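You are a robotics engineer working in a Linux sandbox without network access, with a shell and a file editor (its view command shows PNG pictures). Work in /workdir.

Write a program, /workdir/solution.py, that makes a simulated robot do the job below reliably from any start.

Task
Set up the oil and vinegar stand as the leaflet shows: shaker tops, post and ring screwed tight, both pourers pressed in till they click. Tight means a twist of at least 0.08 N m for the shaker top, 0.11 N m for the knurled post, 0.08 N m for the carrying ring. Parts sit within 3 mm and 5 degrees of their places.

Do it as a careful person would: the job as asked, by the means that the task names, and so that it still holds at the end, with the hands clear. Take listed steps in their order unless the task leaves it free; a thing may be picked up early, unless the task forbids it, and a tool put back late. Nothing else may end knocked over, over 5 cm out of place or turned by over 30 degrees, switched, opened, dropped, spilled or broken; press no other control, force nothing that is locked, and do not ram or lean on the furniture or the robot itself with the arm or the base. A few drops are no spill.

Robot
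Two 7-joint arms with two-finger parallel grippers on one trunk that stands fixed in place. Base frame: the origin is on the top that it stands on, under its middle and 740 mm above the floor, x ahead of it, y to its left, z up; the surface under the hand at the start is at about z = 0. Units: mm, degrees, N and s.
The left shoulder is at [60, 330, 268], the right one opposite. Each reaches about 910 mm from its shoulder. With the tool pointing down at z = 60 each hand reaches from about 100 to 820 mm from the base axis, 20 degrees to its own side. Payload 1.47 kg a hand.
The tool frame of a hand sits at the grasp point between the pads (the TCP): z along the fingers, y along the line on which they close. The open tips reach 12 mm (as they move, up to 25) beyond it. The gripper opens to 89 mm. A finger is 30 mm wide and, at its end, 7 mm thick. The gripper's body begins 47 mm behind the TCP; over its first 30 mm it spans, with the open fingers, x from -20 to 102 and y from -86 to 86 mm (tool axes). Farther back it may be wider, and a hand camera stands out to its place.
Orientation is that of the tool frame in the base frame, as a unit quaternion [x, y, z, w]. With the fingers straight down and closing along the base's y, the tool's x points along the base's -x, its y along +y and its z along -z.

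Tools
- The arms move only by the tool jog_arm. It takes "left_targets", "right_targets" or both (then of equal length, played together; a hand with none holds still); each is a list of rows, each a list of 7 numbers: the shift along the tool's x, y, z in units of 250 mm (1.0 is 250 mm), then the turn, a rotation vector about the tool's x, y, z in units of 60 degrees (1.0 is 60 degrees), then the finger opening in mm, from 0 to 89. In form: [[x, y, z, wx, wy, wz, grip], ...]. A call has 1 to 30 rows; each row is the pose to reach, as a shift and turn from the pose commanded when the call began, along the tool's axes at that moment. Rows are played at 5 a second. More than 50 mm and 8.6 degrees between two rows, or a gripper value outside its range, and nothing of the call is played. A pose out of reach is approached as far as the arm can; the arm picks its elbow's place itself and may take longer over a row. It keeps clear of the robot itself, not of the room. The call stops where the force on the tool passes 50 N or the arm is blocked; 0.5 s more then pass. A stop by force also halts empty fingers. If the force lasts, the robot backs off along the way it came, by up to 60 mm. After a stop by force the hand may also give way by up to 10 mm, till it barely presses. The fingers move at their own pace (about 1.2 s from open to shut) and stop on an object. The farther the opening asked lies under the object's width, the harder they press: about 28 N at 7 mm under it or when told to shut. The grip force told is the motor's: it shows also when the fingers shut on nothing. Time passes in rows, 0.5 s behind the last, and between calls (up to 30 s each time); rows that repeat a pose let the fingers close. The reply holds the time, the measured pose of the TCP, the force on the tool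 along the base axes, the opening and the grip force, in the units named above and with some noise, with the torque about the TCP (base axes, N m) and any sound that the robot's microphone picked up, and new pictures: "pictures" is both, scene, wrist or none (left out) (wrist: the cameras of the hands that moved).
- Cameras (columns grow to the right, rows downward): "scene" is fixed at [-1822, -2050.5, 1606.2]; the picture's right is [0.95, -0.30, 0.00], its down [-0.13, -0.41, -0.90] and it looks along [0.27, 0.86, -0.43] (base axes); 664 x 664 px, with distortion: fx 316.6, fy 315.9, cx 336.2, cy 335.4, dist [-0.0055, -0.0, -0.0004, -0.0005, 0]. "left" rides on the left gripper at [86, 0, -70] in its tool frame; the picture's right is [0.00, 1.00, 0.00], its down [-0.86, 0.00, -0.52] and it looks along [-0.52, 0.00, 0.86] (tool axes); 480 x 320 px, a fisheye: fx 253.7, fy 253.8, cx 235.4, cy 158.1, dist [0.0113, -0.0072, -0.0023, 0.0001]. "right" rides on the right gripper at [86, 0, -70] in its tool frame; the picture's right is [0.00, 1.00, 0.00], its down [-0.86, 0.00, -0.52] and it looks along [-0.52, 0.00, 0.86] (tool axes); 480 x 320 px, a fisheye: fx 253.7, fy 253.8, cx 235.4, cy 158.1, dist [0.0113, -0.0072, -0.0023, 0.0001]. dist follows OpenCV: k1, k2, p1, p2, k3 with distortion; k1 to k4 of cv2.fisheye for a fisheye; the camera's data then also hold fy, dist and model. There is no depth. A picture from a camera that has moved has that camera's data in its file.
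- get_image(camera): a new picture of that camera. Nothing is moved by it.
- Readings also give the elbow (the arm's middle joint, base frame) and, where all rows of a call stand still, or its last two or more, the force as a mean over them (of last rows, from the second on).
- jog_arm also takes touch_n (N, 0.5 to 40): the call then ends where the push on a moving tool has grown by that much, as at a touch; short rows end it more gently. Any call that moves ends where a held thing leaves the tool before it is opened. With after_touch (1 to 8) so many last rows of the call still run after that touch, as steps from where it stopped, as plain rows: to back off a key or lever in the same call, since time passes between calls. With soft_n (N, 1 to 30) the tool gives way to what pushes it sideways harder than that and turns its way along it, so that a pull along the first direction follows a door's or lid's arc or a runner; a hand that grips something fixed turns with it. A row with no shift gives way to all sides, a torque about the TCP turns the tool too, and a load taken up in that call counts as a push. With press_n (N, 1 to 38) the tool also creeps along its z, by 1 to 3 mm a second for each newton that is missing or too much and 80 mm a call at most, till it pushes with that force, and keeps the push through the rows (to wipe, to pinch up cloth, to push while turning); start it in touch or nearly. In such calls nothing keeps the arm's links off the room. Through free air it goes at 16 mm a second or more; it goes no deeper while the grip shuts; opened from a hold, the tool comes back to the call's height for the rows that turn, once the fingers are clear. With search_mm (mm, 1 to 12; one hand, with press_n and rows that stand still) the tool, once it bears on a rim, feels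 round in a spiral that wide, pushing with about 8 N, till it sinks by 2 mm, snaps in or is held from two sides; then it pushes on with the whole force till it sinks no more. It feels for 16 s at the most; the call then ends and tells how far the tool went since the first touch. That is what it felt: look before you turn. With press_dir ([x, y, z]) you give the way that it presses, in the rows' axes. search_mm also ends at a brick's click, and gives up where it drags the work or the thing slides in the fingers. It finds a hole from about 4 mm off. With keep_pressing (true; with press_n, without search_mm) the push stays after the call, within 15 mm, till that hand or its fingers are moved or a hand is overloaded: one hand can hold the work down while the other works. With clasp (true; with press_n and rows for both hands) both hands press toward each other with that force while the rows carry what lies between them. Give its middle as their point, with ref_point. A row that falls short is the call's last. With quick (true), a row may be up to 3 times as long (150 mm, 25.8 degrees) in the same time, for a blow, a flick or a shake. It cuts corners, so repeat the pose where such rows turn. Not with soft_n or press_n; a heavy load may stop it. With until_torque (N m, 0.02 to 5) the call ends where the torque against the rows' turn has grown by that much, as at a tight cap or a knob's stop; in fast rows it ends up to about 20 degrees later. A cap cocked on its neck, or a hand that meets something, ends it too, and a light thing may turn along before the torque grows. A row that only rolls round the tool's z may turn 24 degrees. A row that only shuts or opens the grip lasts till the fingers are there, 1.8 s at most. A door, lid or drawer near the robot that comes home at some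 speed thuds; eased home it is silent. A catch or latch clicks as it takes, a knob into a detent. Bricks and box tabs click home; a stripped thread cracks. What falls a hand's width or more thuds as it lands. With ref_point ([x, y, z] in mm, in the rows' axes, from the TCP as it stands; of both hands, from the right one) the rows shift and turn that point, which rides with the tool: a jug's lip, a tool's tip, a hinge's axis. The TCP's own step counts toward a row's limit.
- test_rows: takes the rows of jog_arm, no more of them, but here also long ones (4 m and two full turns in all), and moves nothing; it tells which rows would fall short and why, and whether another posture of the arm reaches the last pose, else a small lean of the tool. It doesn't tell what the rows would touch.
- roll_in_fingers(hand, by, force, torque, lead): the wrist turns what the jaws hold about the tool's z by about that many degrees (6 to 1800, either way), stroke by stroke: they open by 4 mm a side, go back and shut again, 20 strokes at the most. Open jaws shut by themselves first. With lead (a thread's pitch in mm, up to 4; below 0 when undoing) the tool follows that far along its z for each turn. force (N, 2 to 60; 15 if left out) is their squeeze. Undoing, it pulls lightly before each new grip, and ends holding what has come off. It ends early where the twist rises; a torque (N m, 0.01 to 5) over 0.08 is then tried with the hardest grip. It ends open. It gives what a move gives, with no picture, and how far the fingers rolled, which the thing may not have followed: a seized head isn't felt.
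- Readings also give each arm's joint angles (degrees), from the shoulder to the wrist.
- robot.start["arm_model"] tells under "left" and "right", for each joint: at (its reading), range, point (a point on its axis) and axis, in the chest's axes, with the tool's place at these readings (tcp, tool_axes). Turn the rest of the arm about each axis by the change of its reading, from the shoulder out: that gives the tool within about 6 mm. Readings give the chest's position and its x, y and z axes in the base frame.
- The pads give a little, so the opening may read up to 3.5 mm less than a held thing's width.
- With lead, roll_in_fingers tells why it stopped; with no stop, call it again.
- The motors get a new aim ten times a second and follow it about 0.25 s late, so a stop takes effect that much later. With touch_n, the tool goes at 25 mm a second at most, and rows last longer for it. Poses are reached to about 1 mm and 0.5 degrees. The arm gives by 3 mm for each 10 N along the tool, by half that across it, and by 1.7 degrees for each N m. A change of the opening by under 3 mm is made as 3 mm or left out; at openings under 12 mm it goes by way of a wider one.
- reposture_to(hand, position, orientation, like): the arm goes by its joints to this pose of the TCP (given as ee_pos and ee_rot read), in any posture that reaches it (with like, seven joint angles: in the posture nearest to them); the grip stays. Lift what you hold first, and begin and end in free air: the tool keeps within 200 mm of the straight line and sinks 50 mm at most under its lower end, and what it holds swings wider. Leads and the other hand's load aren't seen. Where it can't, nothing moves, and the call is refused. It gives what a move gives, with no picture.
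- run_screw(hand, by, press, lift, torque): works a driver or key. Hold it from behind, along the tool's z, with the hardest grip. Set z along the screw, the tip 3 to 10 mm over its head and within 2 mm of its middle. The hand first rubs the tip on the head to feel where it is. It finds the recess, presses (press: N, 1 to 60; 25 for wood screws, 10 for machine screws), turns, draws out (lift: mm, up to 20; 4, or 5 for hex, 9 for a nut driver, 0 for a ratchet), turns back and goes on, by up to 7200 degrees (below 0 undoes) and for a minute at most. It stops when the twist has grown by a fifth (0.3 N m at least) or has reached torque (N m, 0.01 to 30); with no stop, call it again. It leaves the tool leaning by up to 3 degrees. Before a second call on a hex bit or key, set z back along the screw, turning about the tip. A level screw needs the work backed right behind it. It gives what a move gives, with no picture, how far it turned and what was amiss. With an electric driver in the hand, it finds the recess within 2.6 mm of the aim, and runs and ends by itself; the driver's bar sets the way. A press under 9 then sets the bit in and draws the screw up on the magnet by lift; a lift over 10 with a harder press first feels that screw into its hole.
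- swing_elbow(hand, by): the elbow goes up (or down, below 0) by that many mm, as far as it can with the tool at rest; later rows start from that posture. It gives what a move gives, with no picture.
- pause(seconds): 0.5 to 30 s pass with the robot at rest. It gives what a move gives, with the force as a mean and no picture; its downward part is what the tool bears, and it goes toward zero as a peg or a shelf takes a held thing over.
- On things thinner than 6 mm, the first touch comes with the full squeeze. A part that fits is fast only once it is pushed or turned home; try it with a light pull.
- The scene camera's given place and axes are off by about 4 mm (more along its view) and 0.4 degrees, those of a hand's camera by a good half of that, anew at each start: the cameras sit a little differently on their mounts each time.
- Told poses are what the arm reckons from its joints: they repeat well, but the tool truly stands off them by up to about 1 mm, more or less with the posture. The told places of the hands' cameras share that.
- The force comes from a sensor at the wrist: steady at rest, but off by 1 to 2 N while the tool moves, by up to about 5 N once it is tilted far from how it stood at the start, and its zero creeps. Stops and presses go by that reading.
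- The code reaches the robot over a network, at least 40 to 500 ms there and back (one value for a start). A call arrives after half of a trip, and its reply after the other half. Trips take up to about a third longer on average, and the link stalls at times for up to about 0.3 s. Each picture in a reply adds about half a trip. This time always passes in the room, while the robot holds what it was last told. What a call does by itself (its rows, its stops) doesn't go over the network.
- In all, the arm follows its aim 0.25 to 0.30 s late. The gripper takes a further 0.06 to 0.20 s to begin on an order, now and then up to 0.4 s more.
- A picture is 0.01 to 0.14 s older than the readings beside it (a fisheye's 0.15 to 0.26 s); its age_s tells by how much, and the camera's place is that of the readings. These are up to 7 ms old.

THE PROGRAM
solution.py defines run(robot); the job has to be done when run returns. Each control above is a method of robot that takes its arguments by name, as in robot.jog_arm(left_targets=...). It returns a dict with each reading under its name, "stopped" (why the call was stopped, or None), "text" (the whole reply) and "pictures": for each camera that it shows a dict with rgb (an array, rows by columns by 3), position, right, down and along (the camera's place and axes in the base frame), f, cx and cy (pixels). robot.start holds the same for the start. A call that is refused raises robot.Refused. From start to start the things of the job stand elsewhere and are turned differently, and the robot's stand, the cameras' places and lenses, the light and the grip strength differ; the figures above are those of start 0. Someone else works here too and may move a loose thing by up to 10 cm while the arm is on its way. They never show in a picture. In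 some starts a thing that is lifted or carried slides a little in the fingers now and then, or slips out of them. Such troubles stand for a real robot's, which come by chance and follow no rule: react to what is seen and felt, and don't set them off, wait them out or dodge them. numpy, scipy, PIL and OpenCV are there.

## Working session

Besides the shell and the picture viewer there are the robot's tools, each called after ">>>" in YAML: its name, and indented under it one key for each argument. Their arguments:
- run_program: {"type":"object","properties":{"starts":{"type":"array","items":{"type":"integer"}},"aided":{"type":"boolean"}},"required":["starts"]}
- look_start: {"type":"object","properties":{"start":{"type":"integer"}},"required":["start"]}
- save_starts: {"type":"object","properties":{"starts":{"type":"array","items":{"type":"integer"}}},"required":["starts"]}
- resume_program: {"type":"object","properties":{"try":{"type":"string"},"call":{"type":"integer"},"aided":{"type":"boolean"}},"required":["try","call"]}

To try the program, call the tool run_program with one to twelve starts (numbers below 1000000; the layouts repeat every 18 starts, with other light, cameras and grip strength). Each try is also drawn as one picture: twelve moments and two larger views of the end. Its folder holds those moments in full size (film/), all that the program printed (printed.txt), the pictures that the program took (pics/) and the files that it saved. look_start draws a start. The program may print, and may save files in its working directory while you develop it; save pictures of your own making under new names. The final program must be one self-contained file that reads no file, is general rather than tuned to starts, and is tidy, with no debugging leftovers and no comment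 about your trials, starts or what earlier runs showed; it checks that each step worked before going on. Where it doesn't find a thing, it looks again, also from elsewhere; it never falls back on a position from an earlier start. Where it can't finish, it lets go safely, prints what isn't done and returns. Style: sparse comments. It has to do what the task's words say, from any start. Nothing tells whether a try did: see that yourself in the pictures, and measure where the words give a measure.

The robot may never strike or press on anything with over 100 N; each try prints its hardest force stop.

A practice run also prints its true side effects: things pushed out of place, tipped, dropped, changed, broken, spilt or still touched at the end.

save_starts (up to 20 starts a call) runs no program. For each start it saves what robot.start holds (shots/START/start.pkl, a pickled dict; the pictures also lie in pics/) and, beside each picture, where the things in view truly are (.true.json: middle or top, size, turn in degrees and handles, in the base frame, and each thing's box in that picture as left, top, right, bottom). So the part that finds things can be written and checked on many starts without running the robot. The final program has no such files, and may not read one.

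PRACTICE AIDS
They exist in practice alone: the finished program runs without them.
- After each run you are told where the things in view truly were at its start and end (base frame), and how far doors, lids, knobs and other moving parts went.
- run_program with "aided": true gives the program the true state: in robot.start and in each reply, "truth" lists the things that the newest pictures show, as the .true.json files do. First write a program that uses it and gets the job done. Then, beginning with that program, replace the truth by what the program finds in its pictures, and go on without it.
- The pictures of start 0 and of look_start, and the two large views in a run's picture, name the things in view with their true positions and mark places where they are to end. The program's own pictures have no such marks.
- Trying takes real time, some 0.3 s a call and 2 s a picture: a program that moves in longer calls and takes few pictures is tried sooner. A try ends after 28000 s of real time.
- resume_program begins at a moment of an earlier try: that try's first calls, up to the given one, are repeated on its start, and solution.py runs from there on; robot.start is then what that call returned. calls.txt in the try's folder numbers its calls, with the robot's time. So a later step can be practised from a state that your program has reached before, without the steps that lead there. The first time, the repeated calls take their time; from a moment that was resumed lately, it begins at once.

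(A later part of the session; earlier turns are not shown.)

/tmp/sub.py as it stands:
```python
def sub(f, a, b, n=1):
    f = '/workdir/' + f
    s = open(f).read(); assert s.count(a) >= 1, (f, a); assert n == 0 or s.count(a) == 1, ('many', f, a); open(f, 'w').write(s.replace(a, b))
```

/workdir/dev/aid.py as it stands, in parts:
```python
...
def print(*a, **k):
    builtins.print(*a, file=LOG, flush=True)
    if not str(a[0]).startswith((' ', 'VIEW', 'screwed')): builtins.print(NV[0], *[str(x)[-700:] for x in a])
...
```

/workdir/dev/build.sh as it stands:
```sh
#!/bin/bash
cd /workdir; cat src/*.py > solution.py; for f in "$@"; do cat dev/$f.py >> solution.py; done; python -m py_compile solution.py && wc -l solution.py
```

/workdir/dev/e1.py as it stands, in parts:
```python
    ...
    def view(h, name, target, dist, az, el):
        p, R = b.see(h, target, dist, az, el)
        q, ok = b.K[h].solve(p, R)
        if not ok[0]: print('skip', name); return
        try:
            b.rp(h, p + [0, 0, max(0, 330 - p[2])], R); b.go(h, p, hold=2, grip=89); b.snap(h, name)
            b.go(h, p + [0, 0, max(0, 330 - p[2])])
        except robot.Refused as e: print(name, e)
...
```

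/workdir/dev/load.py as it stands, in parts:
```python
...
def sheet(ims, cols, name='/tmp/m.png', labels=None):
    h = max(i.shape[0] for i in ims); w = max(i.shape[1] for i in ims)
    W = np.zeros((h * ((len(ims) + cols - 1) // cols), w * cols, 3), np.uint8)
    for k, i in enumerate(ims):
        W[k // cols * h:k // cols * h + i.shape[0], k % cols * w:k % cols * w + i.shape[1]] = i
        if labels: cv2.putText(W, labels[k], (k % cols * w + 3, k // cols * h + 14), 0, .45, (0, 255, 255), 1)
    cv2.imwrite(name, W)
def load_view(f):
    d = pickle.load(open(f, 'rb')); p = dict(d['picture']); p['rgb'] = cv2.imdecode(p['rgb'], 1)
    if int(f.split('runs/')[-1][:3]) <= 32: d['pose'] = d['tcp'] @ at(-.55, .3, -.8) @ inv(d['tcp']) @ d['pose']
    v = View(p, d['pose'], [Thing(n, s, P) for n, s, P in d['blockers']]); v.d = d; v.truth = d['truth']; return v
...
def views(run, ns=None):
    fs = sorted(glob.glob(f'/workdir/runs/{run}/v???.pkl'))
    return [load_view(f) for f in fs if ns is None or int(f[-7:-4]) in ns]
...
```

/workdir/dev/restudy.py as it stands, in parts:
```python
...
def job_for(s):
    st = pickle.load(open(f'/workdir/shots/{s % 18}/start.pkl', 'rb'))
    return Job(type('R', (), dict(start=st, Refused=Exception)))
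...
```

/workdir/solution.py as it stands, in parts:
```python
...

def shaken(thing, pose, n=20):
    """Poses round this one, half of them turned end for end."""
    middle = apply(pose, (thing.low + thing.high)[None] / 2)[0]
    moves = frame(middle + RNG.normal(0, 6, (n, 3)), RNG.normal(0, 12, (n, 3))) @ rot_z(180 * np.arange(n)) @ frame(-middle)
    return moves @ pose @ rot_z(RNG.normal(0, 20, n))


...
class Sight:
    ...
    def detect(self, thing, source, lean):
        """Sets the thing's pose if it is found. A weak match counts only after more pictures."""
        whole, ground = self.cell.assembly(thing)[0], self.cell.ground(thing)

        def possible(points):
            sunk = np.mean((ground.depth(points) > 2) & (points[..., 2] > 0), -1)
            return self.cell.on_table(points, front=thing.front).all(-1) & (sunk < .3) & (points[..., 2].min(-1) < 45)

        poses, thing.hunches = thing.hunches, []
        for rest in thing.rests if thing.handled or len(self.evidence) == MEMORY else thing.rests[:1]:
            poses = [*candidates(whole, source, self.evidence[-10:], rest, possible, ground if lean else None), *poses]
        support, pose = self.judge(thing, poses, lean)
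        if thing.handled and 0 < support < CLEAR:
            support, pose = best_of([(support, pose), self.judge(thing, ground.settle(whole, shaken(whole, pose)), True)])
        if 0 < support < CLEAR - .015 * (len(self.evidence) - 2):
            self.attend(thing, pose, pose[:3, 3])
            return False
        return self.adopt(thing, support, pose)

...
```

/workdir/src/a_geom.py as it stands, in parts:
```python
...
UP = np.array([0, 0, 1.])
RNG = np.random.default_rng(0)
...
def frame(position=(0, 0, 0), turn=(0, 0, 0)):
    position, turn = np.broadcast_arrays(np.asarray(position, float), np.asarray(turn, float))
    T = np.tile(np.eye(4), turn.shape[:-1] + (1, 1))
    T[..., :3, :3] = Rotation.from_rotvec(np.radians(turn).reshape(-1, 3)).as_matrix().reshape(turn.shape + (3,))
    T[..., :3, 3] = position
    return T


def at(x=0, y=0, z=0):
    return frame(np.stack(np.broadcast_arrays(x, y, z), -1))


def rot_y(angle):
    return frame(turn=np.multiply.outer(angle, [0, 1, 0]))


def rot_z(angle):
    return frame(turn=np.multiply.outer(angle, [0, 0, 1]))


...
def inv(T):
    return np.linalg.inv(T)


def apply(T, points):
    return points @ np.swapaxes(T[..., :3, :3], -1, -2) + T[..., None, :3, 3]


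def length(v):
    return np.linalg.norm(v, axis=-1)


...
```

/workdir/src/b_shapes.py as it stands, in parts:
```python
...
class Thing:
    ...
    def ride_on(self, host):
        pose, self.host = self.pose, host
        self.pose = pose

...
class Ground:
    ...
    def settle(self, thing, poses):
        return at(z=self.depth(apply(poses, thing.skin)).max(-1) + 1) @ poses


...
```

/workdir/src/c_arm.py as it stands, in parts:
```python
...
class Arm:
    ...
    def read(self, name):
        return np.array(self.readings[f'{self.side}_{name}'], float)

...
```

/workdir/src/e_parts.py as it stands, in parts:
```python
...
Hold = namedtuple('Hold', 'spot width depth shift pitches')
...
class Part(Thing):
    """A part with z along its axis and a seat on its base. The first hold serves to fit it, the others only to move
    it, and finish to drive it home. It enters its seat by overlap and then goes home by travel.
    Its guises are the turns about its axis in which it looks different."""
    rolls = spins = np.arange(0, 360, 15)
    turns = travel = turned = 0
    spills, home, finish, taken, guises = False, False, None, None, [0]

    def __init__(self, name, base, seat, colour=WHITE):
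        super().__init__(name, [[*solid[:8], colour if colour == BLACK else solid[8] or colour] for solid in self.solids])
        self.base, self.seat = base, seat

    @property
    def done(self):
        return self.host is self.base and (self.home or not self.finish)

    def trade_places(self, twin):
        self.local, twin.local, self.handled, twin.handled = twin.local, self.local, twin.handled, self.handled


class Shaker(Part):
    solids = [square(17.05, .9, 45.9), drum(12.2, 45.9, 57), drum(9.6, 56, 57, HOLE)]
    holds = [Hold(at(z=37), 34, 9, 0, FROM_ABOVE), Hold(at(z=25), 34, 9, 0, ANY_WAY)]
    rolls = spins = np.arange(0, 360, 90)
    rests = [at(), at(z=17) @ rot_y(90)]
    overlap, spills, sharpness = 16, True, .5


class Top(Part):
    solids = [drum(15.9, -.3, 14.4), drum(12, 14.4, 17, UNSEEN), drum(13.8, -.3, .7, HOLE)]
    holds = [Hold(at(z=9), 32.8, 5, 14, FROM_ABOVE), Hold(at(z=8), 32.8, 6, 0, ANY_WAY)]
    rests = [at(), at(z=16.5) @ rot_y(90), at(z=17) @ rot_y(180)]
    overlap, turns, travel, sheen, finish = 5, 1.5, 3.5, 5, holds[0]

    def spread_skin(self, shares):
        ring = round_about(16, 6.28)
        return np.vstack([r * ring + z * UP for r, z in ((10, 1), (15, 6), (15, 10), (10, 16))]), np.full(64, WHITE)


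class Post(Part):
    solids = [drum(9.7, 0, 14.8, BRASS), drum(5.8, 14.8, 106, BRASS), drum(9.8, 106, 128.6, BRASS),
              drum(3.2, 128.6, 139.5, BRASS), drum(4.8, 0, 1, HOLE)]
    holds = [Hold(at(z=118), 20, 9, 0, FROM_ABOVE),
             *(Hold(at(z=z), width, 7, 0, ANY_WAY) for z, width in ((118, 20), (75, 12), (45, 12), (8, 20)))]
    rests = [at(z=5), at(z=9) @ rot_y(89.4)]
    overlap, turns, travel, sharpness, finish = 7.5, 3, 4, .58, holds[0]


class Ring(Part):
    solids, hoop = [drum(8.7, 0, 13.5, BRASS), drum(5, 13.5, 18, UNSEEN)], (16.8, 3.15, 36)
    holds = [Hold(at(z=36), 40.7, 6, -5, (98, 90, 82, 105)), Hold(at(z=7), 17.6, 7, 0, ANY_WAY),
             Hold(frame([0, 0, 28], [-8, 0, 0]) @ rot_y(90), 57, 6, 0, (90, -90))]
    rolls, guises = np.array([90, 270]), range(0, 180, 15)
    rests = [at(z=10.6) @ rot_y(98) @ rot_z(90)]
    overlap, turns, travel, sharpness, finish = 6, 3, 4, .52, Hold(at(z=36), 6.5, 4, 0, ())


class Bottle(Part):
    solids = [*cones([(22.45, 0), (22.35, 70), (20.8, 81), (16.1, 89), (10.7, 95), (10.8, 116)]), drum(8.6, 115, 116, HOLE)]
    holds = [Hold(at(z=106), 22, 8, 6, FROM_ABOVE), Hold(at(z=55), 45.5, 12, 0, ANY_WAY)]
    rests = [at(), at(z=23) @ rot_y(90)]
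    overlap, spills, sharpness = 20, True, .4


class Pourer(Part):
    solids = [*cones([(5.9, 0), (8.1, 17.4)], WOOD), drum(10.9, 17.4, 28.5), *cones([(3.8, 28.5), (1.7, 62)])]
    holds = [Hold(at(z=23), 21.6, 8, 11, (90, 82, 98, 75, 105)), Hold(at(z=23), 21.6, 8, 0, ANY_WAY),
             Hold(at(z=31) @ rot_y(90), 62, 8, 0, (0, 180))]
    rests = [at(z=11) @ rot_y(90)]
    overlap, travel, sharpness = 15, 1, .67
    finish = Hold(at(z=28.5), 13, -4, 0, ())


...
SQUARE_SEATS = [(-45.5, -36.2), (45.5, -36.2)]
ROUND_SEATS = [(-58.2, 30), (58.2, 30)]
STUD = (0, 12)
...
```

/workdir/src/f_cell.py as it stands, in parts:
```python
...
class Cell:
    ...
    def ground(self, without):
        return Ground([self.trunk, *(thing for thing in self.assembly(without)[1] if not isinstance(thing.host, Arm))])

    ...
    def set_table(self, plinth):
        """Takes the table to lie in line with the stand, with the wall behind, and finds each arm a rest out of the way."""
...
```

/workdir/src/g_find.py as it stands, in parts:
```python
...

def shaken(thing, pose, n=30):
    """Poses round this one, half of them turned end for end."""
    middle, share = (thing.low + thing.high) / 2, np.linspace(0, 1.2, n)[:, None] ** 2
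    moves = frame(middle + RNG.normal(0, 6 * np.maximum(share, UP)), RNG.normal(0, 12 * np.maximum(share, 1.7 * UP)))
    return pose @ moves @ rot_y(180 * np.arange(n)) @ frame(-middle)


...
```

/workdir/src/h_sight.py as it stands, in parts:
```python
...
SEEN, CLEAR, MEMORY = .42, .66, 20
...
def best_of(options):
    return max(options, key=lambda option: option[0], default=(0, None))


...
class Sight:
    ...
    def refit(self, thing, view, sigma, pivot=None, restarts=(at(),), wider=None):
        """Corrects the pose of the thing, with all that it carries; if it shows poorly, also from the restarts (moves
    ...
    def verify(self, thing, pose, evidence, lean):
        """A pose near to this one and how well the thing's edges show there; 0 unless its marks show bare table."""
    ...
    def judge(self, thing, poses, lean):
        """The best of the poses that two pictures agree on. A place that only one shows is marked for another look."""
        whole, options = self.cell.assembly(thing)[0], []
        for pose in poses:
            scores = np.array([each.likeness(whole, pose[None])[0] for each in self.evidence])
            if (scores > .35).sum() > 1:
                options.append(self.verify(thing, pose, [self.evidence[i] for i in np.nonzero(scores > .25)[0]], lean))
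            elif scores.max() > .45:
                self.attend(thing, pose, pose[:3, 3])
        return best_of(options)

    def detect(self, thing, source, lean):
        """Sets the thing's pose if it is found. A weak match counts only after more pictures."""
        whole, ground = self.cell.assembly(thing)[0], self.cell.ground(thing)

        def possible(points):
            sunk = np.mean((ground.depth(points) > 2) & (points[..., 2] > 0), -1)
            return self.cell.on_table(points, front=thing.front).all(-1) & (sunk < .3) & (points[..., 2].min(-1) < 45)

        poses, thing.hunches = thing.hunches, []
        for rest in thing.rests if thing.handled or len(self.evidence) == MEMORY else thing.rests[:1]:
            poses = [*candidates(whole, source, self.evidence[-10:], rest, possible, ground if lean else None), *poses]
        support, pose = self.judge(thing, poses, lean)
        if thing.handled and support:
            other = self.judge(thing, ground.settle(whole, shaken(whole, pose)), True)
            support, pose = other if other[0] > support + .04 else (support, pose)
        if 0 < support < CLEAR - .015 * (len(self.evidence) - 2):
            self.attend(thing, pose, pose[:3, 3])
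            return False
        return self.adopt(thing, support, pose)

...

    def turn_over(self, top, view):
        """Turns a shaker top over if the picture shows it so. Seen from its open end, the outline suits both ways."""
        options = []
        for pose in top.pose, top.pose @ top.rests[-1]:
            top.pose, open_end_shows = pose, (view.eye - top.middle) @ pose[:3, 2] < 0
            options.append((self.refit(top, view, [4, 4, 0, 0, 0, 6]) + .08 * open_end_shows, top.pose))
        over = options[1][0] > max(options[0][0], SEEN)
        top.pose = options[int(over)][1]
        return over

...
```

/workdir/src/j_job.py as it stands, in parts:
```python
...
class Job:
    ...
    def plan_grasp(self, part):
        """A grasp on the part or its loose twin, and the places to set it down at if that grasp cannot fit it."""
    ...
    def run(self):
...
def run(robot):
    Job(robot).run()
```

View /tmp/m.png

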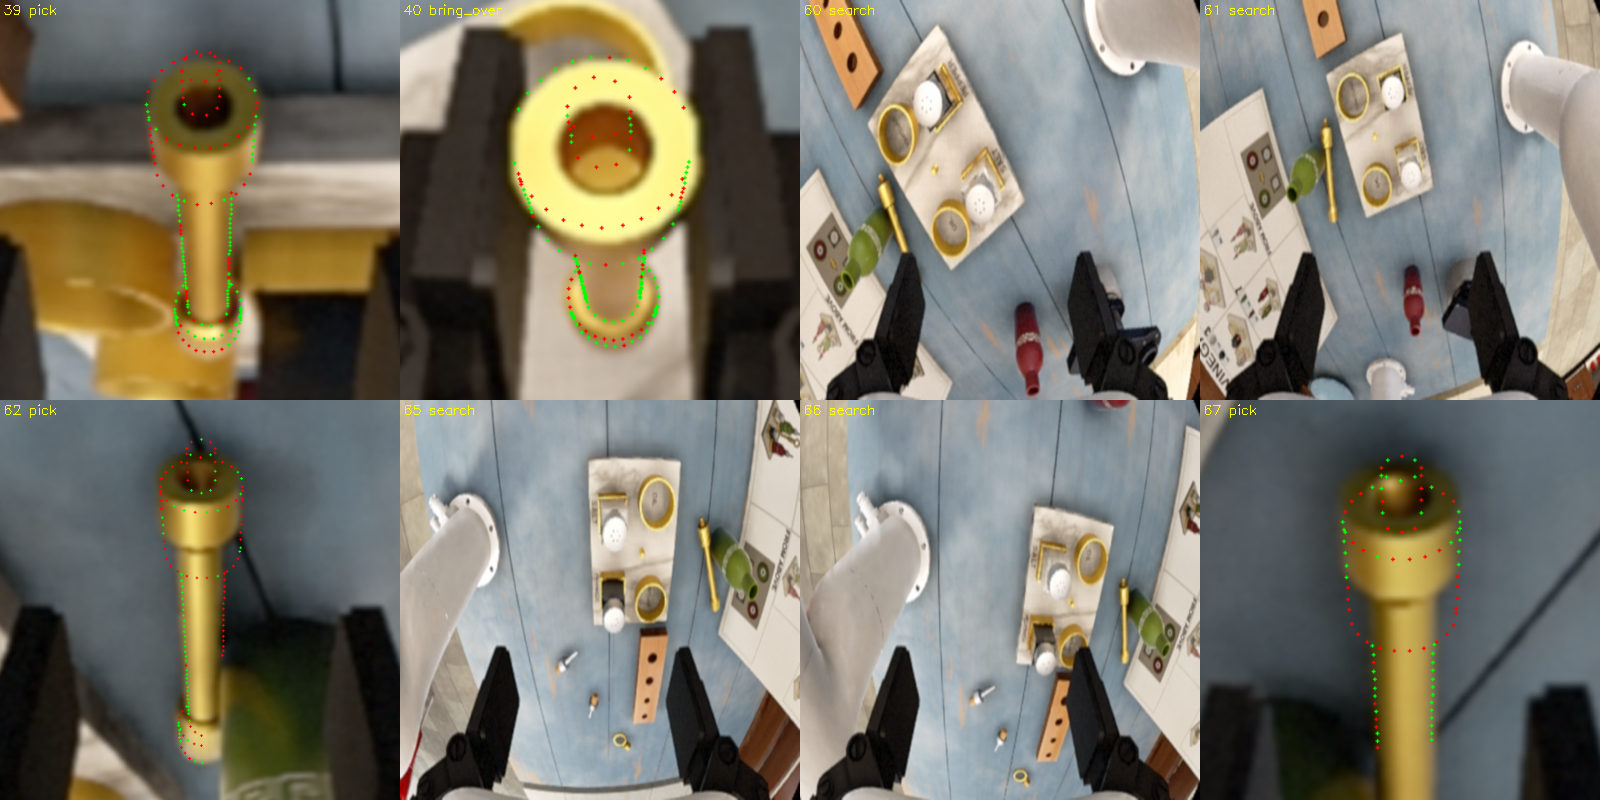

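```bash
cd /workdir && export OMP_NUM_THREADS=1 && cat > /tmp/e.py <<'E'
exec(open('/tmp/sub.py').read())
sub('src/g_find.py', '''    middle, share = (thing.low + thing.high) / 2, np.linspace(0, 1.2, n)[:, None] ** 2
    moves = frame(middle + RNG.normal(0, 6 * np.maximum(share, UP)), RNG.normal(0, 12 * np.maximum(share, 1.7 * UP)))
    return pose @ moves @ rot_y(180 * np.arange(n)) @ frame(-middle)
''','''    middle = apply(pose, (thing.low + thing.high)[None] / 2)[0]
    moves = frame(middle + RNG.normal(0, 6, (n, 3)), RNG.normal(0, 12, (n, 3))) @ rot_z(180 * np.arange(n)) @ frame(-middle)
    return moves @ pose @ rot_z(RNG.normal(0, 20, n))
''')
sub('src/g_find.py', 'def shaken(thing, pose, n=30):', 'def shaken(thing, pose, n=20):')
sub('src/h_sight.py', '''        if thing.handled and support:
            other = self.judge(thing, ground.settle(whole, shaken(whole, pose)), True)
            support, pose = other if other[0] > support + .04 else (support, pose)
''', '''        if thing.handled and 0 < support < CLEAR:
            support, pose = best_of([(support, pose), self.judge(thing, ground.settle(whole, shaken(whole, pose)), True)])
        if thing.handled and support and pose[2, 2] < .9:
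            support, pose = best_of([(support, pose), self.judge(thing, [pose @ thing.end_for_end], lean)])
''')
sub('src/e_parts.py', '''    Its guises are the turns about its axis in which it looks different."""''', '''    Its guises are the turns about its axis in which it looks different; turned end for end about its waist,
    it looks most alike."""''')
sub('src/e_parts.py', '''        self.base, self.seat = base, seat
''', '''        self.base, self.seat, self.end_for_end = base, seat, at(z=2 * self.waist) @ rot_y(180)
''')
sub('src/e_parts.py', "overlap, spills, sharpness = 16, True, .5", "overlap, spills, sharpness, waist = 16, True, .5, 23.5")
sub('src/e_parts.py', "overlap, turns, travel, sheen, finish = 5, 1.5, 3.5, 5, holds[0]", "overlap, turns, travel, sheen, waist, finish = 5, 1.5, 3.5, 5, 8.5, holds[0]")
sub('src/e_parts.py', "overlap, turns, travel, sharpness, finish = 7.5, 3, 4, .58, holds[0]", "overlap, turns, travel, sharpness, waist, finish = 7.5, 3, 4, .58, 65, holds[0]")
sub('src/e_parts.py', "overlap, turns, travel, sharpness, finish = 6, 3, 4, .52, Hold(", "overlap, turns, travel, sharpness, waist, finish = 6, 3, 4, .52, 36, Hold(")
sub('src/e_parts.py', "overlap, spills, sharpness = 20, True, .4", "overlap, spills, sharpness, waist = 20, True, .4, 50")
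sub('src/e_parts.py', "overlap, travel, sharpness = 15, 1, .67", "overlap, travel, sharpness, waist = 15, 1, .67, 23")
sub('src/h_sight.py', '''    def turn_over(self, top, view):
        """Turns a shaker top over if the picture shows it so. Seen from its open end, the outline suits both ways."""
        options = []
        for pose in top.pose, top.pose @ top.rests[-1]:
            top.pose, open_end_shows = pose, (view.eye - top.middle) @ pose[:3, 2] < 0
            options.append((self.refit(top, view, [4, 4, 0, 0, 0, 6]) + .08 * open_end_shows, top.pose))
        over = options[1][0] > max(options[0][0], SEEN)
        top.pose = options[int(over)][1]
''', '''    def turn_over(self, part, view):
        """Turns the part end for end if the picture shows it so. Seen from its open end, the outline suits both ways."""
        options = []
        for pose in part.pose, part.pose @ part.end_for_end:
            part.pose, open_end_shows = pose, (view.eye - pose[:3, 3]) @ pose[:3, 2] < 0
            options.append((self.refit(part, view, [4, 4, 0, 0, 0, 6]) + .08 * open_end_shows, part.pose))
        over = options[1][0] > max(options[0][0], SEEN)
        part.pose = options[int(over)][1]
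''')
E
python /tmp/e.py; python dev/refind.py 039_start17 60 61 post | cut -c1-100; python dev/refind.py 039_start17 65 66 post | cut -c1-100 | tail -22; python dev/refind.py 039_start17 35 38 post | cut -c1-100 | tail -5;  python dev/refind.py 039_start17 53 56 post | cut -c1-100 | tail -5; python dev/refind.py 035_start8 38 41 vinegar | cut -c1-100 | tail -12
cat > /tmp/t.py <<'E'
exec(open('/workdir/dev/restudy.py').read().split("if __name__")[0])
def setup(run, n):
    job = job_for(int(run.split('start')[-1])); cell = job.cell
    v = views(run, [n])[0]
    for t, (_, P, h) in zip(cell.things, v.d['things']): t.pose = P
    for t, (_, P, h) in zip(cell.things, v.d['things']):
        if h not in (None, 'left', 'right') and P is not None: t.ride_on(t.base)
    cell.set_table(cell.things[0].pose)
    return job, v
E
cp /tmp/t.py dev/setup.py; cat >> /tmp/t.py <<'E'
for n in 39, 50, 57, 62, 67:
    job, v = setup('039_start17', n); p = job.parts[4]; P = p.pose
    r = []
    for pose in P, P @ p.end_for_end:
        p.pose = pose; r.append(round(job.sight.refit(p, v, [4,4,0,0,0,6]), 2))
    print(n, v.d['why'], r, p.middle, [t['centre'] for t in v.truth if 'post' in t['name']])
E
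python /tmp/t.py
```

```text
  verify 2 0 0.7 [354. -34.  10.] [-0.45  0.89  0.01]
  verify 2 0 0 [379. -89.  75.] [0. 0. 1.]
  verify 2 0 0 [379. -90.  75.] [0. 0. 1.]
  verify 2 0 0.84 [359. -43.  10.] [ 0.45 -0.89 -0.01]
039_start17 60 knurled post @ 2 err 1 tilt 91 heading 117 ([358.0, -43.0, 10.0], 27.0, 90)
  verify 2 0 0.58 [419. -53.  10.] [ 0.94 -0.33  0.01]
  verify 2 0 0.61 [418. -52.  10.] [ 0.94 -0.35  0.01]
  verify 2 0 0.59 [418. -52.  10.] [ 0.94 -0.35  0.01]
039_start17 65 knurled post MISSING [([411.0, -50.0, 10.0], 71.0, 90)]
  verify 4 1 0.64 [ 335. -198.   25.] [ 0.59 -0.81 -0.05]
  verify 4 1 0 [ 327. -192.   40.] [ 0.57 -0.82  0.01]
  verify 4 1 0.72 [ 328. -190.   28.] [-0.58  0.81 -0.01]
  verify 4 1 0.64 [ 335. -198.   25.] [ 0.59 -0.81 -0.04]
039_start17 35 knurled post @ 4 err 2 tilt 89 heading -54 ([328.0, -189.0, 28.0], 21.0, 87)
  verify 4 1 0 [ 330. -248.   60.] [-0.44  0.55  0.71]
  verify 4 1 0.78 [ 289. -181.   88.] [-0.04 -0.5   0.86]
  verify 4 1 0.77 [ 289. -181.   88.] [-0.04 -0.51  0.86]
  verify 4 1 0.89 [ 288. -173.   80.] [ 0.02  0.53 -0.84]
039_start17 53 knurled post @ 4 err 1 tilt 148 heading -93 ([289.0, -173.0, 81.0], 18.0, 147)
  verify 2 0 0.44 [518. -27.  23.] [-0.98 -0.18  0.  ]
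  verify 2 0 0 [435. -99.  23.] [0.99 0.15 0.  ]
  verify 2 0 0 [487. -52.  58.] [0. 0. 1.]
  verify 2 0 0 [487. -51.  58.] [0. 0. 1.]
  verify 2 0 0.43 [485. -56.  58.] [0. 0. 1.]
  verify 2 1 0.41 [482. -68.  35.] [0.35 0.89 0.3 ]
  verify 2 1 0.42 [485. -46.  53.] [0.22 0.89 0.4 ]
  verify 2 1 0 [485. -64.  35.] [-0.19 -0.97 -0.16]
  verify 2 1 0.56 [488. -49.  31.] [ 0.35  0.82 -0.44]
  verify 2 1 0.77 [486. -51.  21.] [ 0.34  0.94 -0.04]
  verify 2 0 0.45 [480. -69.  22.] [-0.37 -0.93  0.04]
035_start8 38 vinegar bottle @ 2 err 1 tilt 92 heading -110 ([486.0, -50.0, 21.0], 172.0, 92)
39 pick [np.float64(0.79), np.float64(0.82)] [ 326.97 -186.65   25.5 ] [[328.0, -189.0, 28.0]]
50 pick [np.float64(0.55), np.float64(0.54)] [ 340.12 -199.91   25.89] [[337.0, -197.0, 27.0]]
57 pick [np.float64(0.64), np.float64(0.79)] [ 291.65 -176.08   79.69] [[289.0, -173.0, 81.0]]
62 pick [np.float64(0.76), np.float64(0.88)] [357.35 -42.32   9.63] [[358.0, -43.0, 10.0]]
67 pick [np.float64(0.76), np.float64(0.9)] [412.51 -50.51   9.63] [[411.0, -50.0, 10.0]]Traceback (most recent call last):
  File "/workdir/dev/refind.py", line 29, in <module>
    sheet([im for v in vs[:3] for im in [overlay(v, [t for t in lost if t.pose is not None], cell.found(), s=1, rot=False)]] + [paint(v.evidence) for v in vs[:3]], 3)
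                                                                                                                                      ^^^^^^^^^^
AttributeError: 'View' object has no attribute 'evidence'
```

```bash
cd /workdir && export OMP_NUM_THREADS=1 && cat > /tmp/e.py <<'E'
exec(open('/tmp/sub.py').read())
sub('src/h_sight.py', '''        if thing.handled and support and pose[2, 2] < .9:
            support, pose = best_of([(support, pose), self.judge(thing, [pose @ thing.end_for_end], lean)])
''', '')
sub('src/h_sight.py', '''                options.append(self.verify(thing, pose, [self.evidence[i] for i in np.nonzero(scores > .25)[0]], lean))
''', '''                evidence = [self.evidence[i] for i in np.nonzero(scores > .25)[0]]
                support, pose = self.verify(thing, pose, evidence, lean)
                options.append((support, pose))
                if thing.handled and pose[2, 2] < .9:
                    options.append(self.verify(thing, pose @ thing.end_for_end, evidence, lean))
''')
E
python /tmp/e.py; sed -i 's/for v in vs\[:3\]\], 3)/for v in vs[:2]], 3)/' dev/refind.py;  python dev/refind.py 039_start17 65 66 post | cut -c1-100 | tail -22
cp dev/setup.py /tmp/t.py; cat >> /tmp/t.py <<'E'
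for n, flip in (39, 1), (50, 1), (57, 1), (62, 1), (67, 1):
    job, v = setup('039_start17', n); p = job.parts[4]; p.pose = p.pose @ p.end_for_end; job.sight.refit(p, v, [4,4,0,0,0,6])
    t0 = time.time()
    try:
        plan, stops = job.plan_grasp(p)
        print(n, round(plan.cost), plan.arm.side, plan.hold.spot[2, 3], plan.pose[:3, 2], None if stops is None else (stops[0, :3, 3], stops[0, :3, 2]), time.time() - t0)
    except Trouble as e: print(n, e, time.time() - t0)
E
python /tmp/t.py
```

```text
  verify 2 0 0.58 [419. -53.  10.] [ 0.94 -0.33  0.01]
  verify 2 0 0.78 [409. -49.  10.] [-0.94  0.33 -0.01]
039_start17 65 knurled post @ 2 err 2 tilt 91 heading -19 ([411.0, -50.0, 10.0], 71.0, 90)
39 37 right 8.0 [-0.4   0.62 -0.67] (array([ 134.92, -226.9 ,    9.  ]), array([ 0.85, -0.53,  0.01])) 2.263216733932495
50 52 right 45.0 [ 0.25 -0.15 -0.96] (array([ 200.09, -337.  ,    9.  ]), array([ 0.16, -0.99,  0.01])) 13.26617956161499
57 22 right 8.0 [-0.13 -0.85 -0.51] (array([338.57,  17.7 ,   9.  ]), array([-0.91,  0.42,  0.01])) 12.985921382904053
62 28 right 45.0 [-0.    0.01 -1.  ] (array([330.72,   9.84,   9.  ]), array([-0.66,  0.75,  0.01])) 1.178868293762207
67 19 left 8.0 [ 0.1   0.24 -0.97] (array([284.57,  65.91,   9.  ]), array([-0.77,  0.64,  0.01])) 1.3782403469085693
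```

```bash
cd /workdir && dev/build.sh aid
```

```text
1767 solution.py
```

>>> run_program:
  starts: [17,21,22,23,24,25]
  aided: true

```text
start 17: the program ran to its end; ended at 704 s after 454 calls; force stops 0; side effects: none; picture: runs/040_start17/film.png
truly, at the start (base frame, mm): salt shaker middle [143.0, -167.0, 29.0], turned -116.0 degrees; pepper shaker middle [358.0, 21.0, 29.0], turned -27.0 degrees; oil bottle middle [387.0, -48.0, 58.0], turned -53.0 degrees; vinegar bottle middle [126.0, 42.0, 58.0], turned 34.0 degrees; shaker top middle [544.0, -220.0, 9.0], turned -61.0 degrees; shaker top middle [451.0, -133.0, 9.0], turned 172.0 degrees; knurled post middle [438.0, -219.0, 75.0], turned -45.0 degrees; carrying ring middle [569.0, -425.0, 7.0], turned -87.0 degrees; pourer middle [314.0, -351.0, 11.0], turned -97.0 degrees; pourer middle [425.0, -392.0, 11.0], turned 118.0 degrees; fittings block middle [481.0, -262.0, 10.0], turned -45.0 degrees; leaflet middle [468.0, 128.0, 133.0], turned -48.0 degrees; marble plinth middle [286.0, -138.0, 20.0], turned -45.0 degrees; water glass middle [930.0, -230.0, 45.0], turned -20.0 degrees
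truly, at the end (base frame, mm): salt shaker middle [229.0, -131.0, 49.0], turned -134.0 degrees; pepper shaker middle [293.0, -195.0, 49.0], turned -44.0 degrees; oil bottle middle [266.0, -76.0, 78.0], turned -52.0 degrees; vinegar bottle middle [349.0, -157.0, 78.0], turned 98.0 degrees; shaker top middle [293.0, -195.0, 77.0], turned 90.0 degrees; shaker top middle [229.0, -131.0, 77.0], turned -6.0 degrees; knurled post middle [295.0, -129.0, 90.0], turned -78.0 degrees; carrying ring middle [295.0, -129.0, 179.0], turned 136.0 degrees; pourer middle [266.0, -76.0, 151.0], turned 141.0 degrees; leaflet middle [468.0, 128.0, 133.0], turned -48.0 degrees
27 stopped (right hand): the held thing left the tool; the commanded pose is now the measured one
27 lose carrying ring in back_off [ 436.  -231.1   86.8] truth [569.0, -425.0, 7.0] -87.0 98 err [-133.   193.9   79.8]
31 refound carrying ring 4 0.64 [ 406.6 -240.9   18.2] 96.0 truth [415.0, -249.0, 19.0] -84.0 125 err [-8.4  8.1 -0.8]
31 BAD FIND carrying ring 0.64 [ 406.6 -240.9   18.2] truth [415.0, -249.0, 19.0] -84.0 125 err [-8.4  8.1 -0.8]
32 lose carrying ring in pick [ 403.7 -240.7   18.2] truth [415.0, -249.0, 19.0] -84.0 125 err [-11.3   8.3  -0.8]
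32 the carrying ring is not where it was
36 refound carrying ring 4 0.83 [ 415.6 -249.6   18.5] 125.0 truth [415.0, -249.0, 19.0] -80.0 126 err [ 0.6 -0.6 -0.5]
60 The stand is set up.
60 cpu 48.85227915

start 21: the program ran to its end; ended at 699 s after 385 calls; force stops 0; side effects: none; picture: runs/040_start21/film.png
truly, at the start (base frame, mm): salt shaker middle [440.0, -34.0, 29.0], turned 135.0 degrees; pepper shaker middle [413.0, 78.0, 29.0], turned 157.0 degrees; oil bottle middle [339.0, 270.0, 58.0], turned 158.0 degrees; vinegar bottle middle [395.0, 381.0, 58.0], turned -55.0 degrees; shaker top middle [126.0, -165.0, 9.0], turned -25.0 degrees; shaker top middle [212.0, -271.0, 9.0], turned -120.0 degrees; knurled post middle [358.0, -142.0, 75.0], turned -94.0 degrees; carrying ring middle [172.0, -12.0, 7.0], turned 73.0 degrees; pourer middle [542.0, -191.0, 11.0], turned -102.0 degrees; pourer middle [210.0, -130.0, 11.0], turned 128.0 degrees; fittings block middle [353.0, -202.0, 10.0], turned -94.0 degrees; marble plinth middle [305.0, 50.0, 20.0], turned -90.0 degrees; leaflet middle [636.0, 133.0, 133.0], turned -92.0 degrees
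truly, at the end (base frame, mm): salt shaker middle [269.0, 95.0, 49.0], turned 89.0 degrees; pepper shaker middle [269.0, 4.0, 49.0], turned 91.0 degrees; oil bottle middle [336.0, 107.0, 78.0], turned -116.0 degrees; vinegar bottle middle [335.0, -8.0, 78.0], turned -122.0 degrees; shaker top middle [269.0, 95.0, 77.0], turned 163.0 degrees; shaker top middle [269.0, 4.0, 77.0], turned 30.0 degrees; knurled post middle [317.0, 50.0, 90.0], turned -79.0 degrees; carrying ring middle [317.0, 50.0, 179.0], turned 87.0 degrees; pourer middle [335.0, -8.0, 151.0], turned -30.0 degrees; pourer middle [336.0, 107.0, 151.0], turned 52.0 degrees
49 The stand is set up.
49 cpu 37.726142096

start 22: the program ran to its end; ended at 655 s after 381 calls; force stops 0; side effects: none; picture: runs/040_start22/film.png
truly, at the start (base frame, mm): salt shaker middle [126.0, -180.0, 29.0], turned -56.0 degrees; pepper shaker middle [248.0, 88.0, 29.0], turned 19.0 degrees; oil bottle middle [264.0, 231.0, 58.0], turned -8.0 degrees; vinegar bottle middle [118.0, 135.0, 58.0], turned -6.0 degrees; shaker top middle [123.0, 3.0, 9.0], turned 1.0 degrees; shaker top middle [512.0, -113.0, 9.0], turned 52.0 degrees; knurled post middle [403.0, -184.0, 75.0], turned -45.0 degrees; carrying ring middle [378.0, -11.0, 7.0], turned 94.0 degrees; pourer middle [368.0, -299.0, 11.0], turned -77.0 degrees; pourer middle [624.0, -311.0, 11.0], turned -46.0 degrees; leaflet middle [550.0, 81.0, 133.0], turned -50.0 degrees; fittings block middle [446.0, -226.0, 10.0], turned -45.0 degrees; marble plinth middle [251.0, -102.0, 20.0], turned -45.0 degrees
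truly, at the end (base frame, mm): salt shaker middle [194.0, -96.0, 49.0], turned -46.0 degrees; pepper shaker middle [257.0, -160.0, 49.0], turned -46.0 degrees; oil bottle middle [231.0, -39.0, 78.0], turned -62.0 degrees; vinegar bottle middle [314.0, -121.0, 78.0], turned -3.0 degrees; shaker top middle [257.0, -160.0, 77.0], turned -158.0 degrees; shaker top middle [194.0, -96.0, 77.0], turned -119.0 degrees; knurled post middle [260.0, -94.0, 90.0], turned -81.0 degrees; carrying ring middle [260.0, -94.0, 179.0], turned -44.0 degrees; pourer middle [231.0, -39.0, 151.0], turned 17.0 degrees; pourer middle [314.0, -121.0, 151.0], turned -43.0 degrees; leaflet middle [550.0, 81.0, 133.0], turned -50.0 degrees
5 lose salt shaker in look [ 128.1 -179.7   29. ] truth [80.0, -132.0, 29.0] -62.0 0 err [ 48.1 -47.7  -0. ]
35 dabs oil bottle 2
50 The stand is set up.
50 cpu 37.063612305

start 23: the program ran to its end; ended at 678 s after 425 calls; force stops 0; side effects: none; picture: runs/040_start23/film.png
truly, at the start (base frame, mm): salt shaker middle [232.0, -69.0, 29.0], turned 56.0 degrees; pepper shaker middle [184.0, 147.0, 29.0], turned -42.0 degrees; oil bottle middle [300.0, 33.0, 58.0], turned 63.0 degrees; vinegar bottle middle [164.0, -44.0, 58.0], turned 142.0 degrees; shaker top middle [504.0, -87.0, 9.0], turned 79.0 degrees; shaker top middle [315.0, -281.0, 9.0], turned -86.0 degrees; knurled post middle [546.0, -206.0, 75.0], turned -29.0 degrees; carrying ring middle [537.0, -409.0, 7.0], turned -136.0 degrees; pourer middle [449.0, -266.0, 11.0], turned -35.0 degrees; pourer middle [683.0, -408.0, 11.0], turned 81.0 degrees; fittings block middle [599.0, -235.0, 10.0], turned -29.0 degrees; leaflet middle [626.0, 13.0, 133.0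], turned -44.0 degrees; marble plinth middle [357.0, -138.0, 20.0], turned -45.0 degrees
truly, at the end (base frame, mm): salt shaker middle [300.0, -132.0, 49.0], turned 46.0 degrees; pepper shaker middle [364.0, -195.0, 49.0], turned -135.0 degrees; oil bottle middle [338.0, -75.0, 78.0], turned 29.0 degrees; vinegar bottle middle [420.0, -157.0, 78.0], turned 161.0 degrees; shaker top middle [300.0, -132.0, 77.0], turned -137.0 degrees; shaker top middle [364.0, -195.0, 77.0], turned 99.0 degrees; knurled post middle [366.0, -129.0, 90.0], turned -25.0 degrees; carrying ring middle [366.0, -129.0, 179.0], turned 132.0 degrees; pourer middle [338.0, -75.0, 151.0], turned 100.0 degrees; pourer middle [420.0, -157.0, 151.0], turned -33.0 degrees
10 dabs pepper shaker 3
35 stopped (left hand): the held thing left the tool; the commanded pose is now the measured one
35 lose vinegar bottle in back_off [164.6 -43.7  83.8] truth [164.0, -44.0, 58.0] 142.0 0 err [ 0.6  0.3 25.8]
37 refound vinegar bottle 2 0.79 [164.7 -44.5  58. ] 0.0 truth [164.0, -44.0, 58.0] 139.0 0 err [ 0.7 -0.5  0. ]
51 The stand is set up.
51 cpu 41.19895124

start 24: the program ran to its end; ended at 678 s after 376 calls; force stops 0; side effects: none; picture: runs/040_start24/film.png
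truly, at the start (base frame, mm): salt shaker middle [97.0, -135.0, 29.0], turned -69.0 degrees; pepper shaker middle [227.0, 134.0, 29.0], turned 38.0 degrees; oil bottle middle [145.0, 26.0, 58.0], turned 18.0 degrees; vinegar bottle middle [372.0, 33.0, 58.0], turned -17.0 degrees; shaker top middle [200.0, -208.0, 9.0], turned -53.0 degrees; shaker top middle [525.0, -121.0, 9.0], turned -27.0 degrees; knurled post middle [427.0, -236.0, 75.0], turned -44.0 degrees; carrying ring middle [371.0, -319.0, 7.0], turned 155.0 degrees; pourer middle [605.0, -236.0, 11.0], turned 30.0 degrees; pourer middle [670.0, -324.0, 11.0], turned 146.0 degrees; leaflet middle [497.0, 158.0, 133.0], turned -48.0 degrees; marble plinth middle [322.0, -102.0, 20.0], turned -45.0 degrees; fittings block middle [470.0, -278.0, 10.0], turned -44.0 degrees
truly, at the end (base frame, mm): salt shaker middle [265.0, -96.0, 49.0], turned -44.0 degrees; pepper shaker middle [328.0, -160.0, 49.0], turned 45.0 degrees; oil bottle middle [302.0, -40.0, 78.0], turned 71.0 degrees; vinegar bottle middle [385.0, -122.0, 78.0], turned -2.0 degrees; shaker top middle [265.0, -96.0, 77.0], turned 141.0 degrees; shaker top middle [328.0, -160.0, 77.0], turned 149.0 degrees; knurled post middle [330.0, -94.0, 90.0], turned -62.0 degrees; carrying ring middle [330.0, -94.0, 179.0], turned -47.0 degrees; pourer middle [385.0, -122.0, 151.0], turned -30.0 degrees; leaflet middle [497.0, 158.0, 133.0], turned -48.0 degrees
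48 The stand is set up.
48 cpu 35.763475715000006

start 25: the program ran to its end; ended at 690 s after 414 calls; force stops 0; side effects: none; picture: runs/040_start25/film.png
truly, at the start (base frame, mm): salt shaker middle [92.0, -86.0, 29.0], turned 29.0 degrees; pepper shaker middle [277.0, 121.0, 29.0], turned 132.0 degrees; oil bottle middle [386.0, 30.0, 58.0], turned -44.0 degrees; vinegar bottle middle [52.0, 106.0, 58.0], turned 43.0 degrees; shaker top middle [139.0, -131.0, 9.0], turned 121.0 degrees; shaker top middle [184.0, -194.0, 9.0], turned 24.0 degrees; knurled post middle [394.0, -156.0, 75.0], turned -54.0 degrees; carrying ring middle [527.0, -49.0, 7.0], turned -97.0 degrees; pourer middle [268.0, -263.0, 11.0], turned -170.0 degrees; pourer middle [442.0, -14.0, 11.0], turned -48.0 degrees; leaflet middle [383.0, 239.0, 133.0], turned -42.0 degrees; fittings block middle [430.0, -204.0, 10.0], turned -54.0 degrees; water glass middle [894.0, -124.0, 45.0], turned -20.0 degrees; marble plinth middle [251.0, -32.0, 20.0], turned -45.0 degrees
truly, at the end (base frame, mm): salt shaker middle [194.0, -25.0, 49.0], turned 46.0 degrees; pepper shaker middle [258.0, -89.0, 49.0], turned 134.0 degrees; oil bottle middle [232.0, 30.0, 78.0], turned 100.0 degrees; vinegar bottle middle [314.0, -51.0, 78.0], turned 101.0 degrees; shaker top middle [194.0, -25.0, 77.0], turned -34.0 degrees; shaker top middle [258.0, -89.0, 77.0], turned -157.0 degrees; knurled post middle [260.0, -23.0, 90.0], turned -74.0 degrees; carrying ring middle [260.0, -23.0, 179.0], turned -47.0 degrees; pourer middle [232.0, 30.0, 151.0], turned 166.0 degrees; pourer middle [314.0, -51.0, 151.0], turned -20.0 degrees; leaflet middle [383.0, 239.0, 133.0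], turned -42.0 degrees
12 dabs pepper shaker 3
19 lose shaker top in look [ 182.9 -194.5    8.3] truth [121.0, -150.0, 9.0] 16.0 0 err [ 61.9 -44.5  -0.7]
43 reposture_to was refused: it found no way there; nothing moved
53 The stand is set up.
53 cpu 46.892071982000004
```

```bash
cd /workdir && cat > dev/final.py <<'E'
# final.py RUN : true places in the last views against the seats, and a sheet of the last pictures
exec(open('/workdir/dev/load.py').read())
ims, lab = [], []
for d in sorted(glob.glob(f'/workdir/runs/{sys.argv[1]}*')):
    fs = sorted(glob.glob(d + '/v???.pkl'))
    if fs:
        v = load_view(fs[-1]); T = v.truth; pl = [t for t in T if 'plinth' in t['name']][0]
        P = inv(at(*pl['centre'][:2]) @ rot_z(pl['yaw']))
        want = [('salt', *SQUARE_SEATS[0], 49), ('pepper', *SQUARE_SEATS[1], 49), *[('top', *s, 77) for s in SQUARE_SEATS], ('post', *STUD, 90), ('ring', *STUD, 179), ('oil', *ROUND_SEATS[0], 78), ('vinegar', *ROUND_SEATS[1], 78), *[('pourer', *s, 151) for s in ROUND_SEATS]]
        print(os.path.basename(d), *('%s %.1f/%d' % (k, *min([(length(apply(P, np.array([t['centre']]))[0] - p), t['tilt']) for t in T if k in t['name']], default=(99, 99))) for k, *p in want))
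    p = sorted(f for f in glob.glob(d + '/pics/*.png') if 'scene' not in f)[-1]
    ims.append(cv2.imread(p)); lab.append(os.path.basename(d))
sheet(ims, 3, labels=lab)
E
python dev/final.py 040; ls runs/040_start17 | grep -v '^v'; ls runs/040_start17/pics | tail -3
```

```text
040_start17 salt 0.9/0 pepper 0.9/0 top 0.9/0 top 0.9/0 post 0.7/0 ring 0.7/0 oil 0.4/0 vinegar 1.1/0 pourer 0.4/0 pourer 1.1/0
040_start21 salt 0.5/0 pepper 0.5/0 top 0.5/0 top 0.5/0 post 0.0/0 ring 0.0/0 oil 1.6/0 vinegar 0.2/0 pourer 1.6/0 pourer 0.2/0
040_start22 salt 1.0/0 pepper 0.6/0 top 1.0/0 top 0.6/0 post 0.7/0 ring 0.7/0 oil 0.6/0 vinegar 1.1/0 pourer 0.6/0 pourer 1.1/0
040_start23 salt 1.0/0 pepper 0.9/0 top 1.0/0 top 0.9/0 post 0.7/0 ring 0.7/0 oil 1.1/0 vinegar 1.1/0 pourer 1.1/0 pourer 1.1/0
040_start24 salt 1.0/0 pepper 0.6/0 top 1.0/0 top 0.6/0 post 0.7/0 ring 0.7/0 oil 0.4/0 vinegar 0.6/0 pourer 0.4/0 pourer 0.6/0
040_start25 salt 0.9/0 pepper 0.9/0 top 0.9/0 top 0.9/0 post 0.7/0 ring 0.7/0 oil 1.0/0 vinegar 1.1/0 pourer 1.0/0 pourer 1.1/0
calls.txt
film
film.png
fits.pkl
log.txt
pics
printed.txt
solution.py
497_right.png
502_right.json
502_right.png
```

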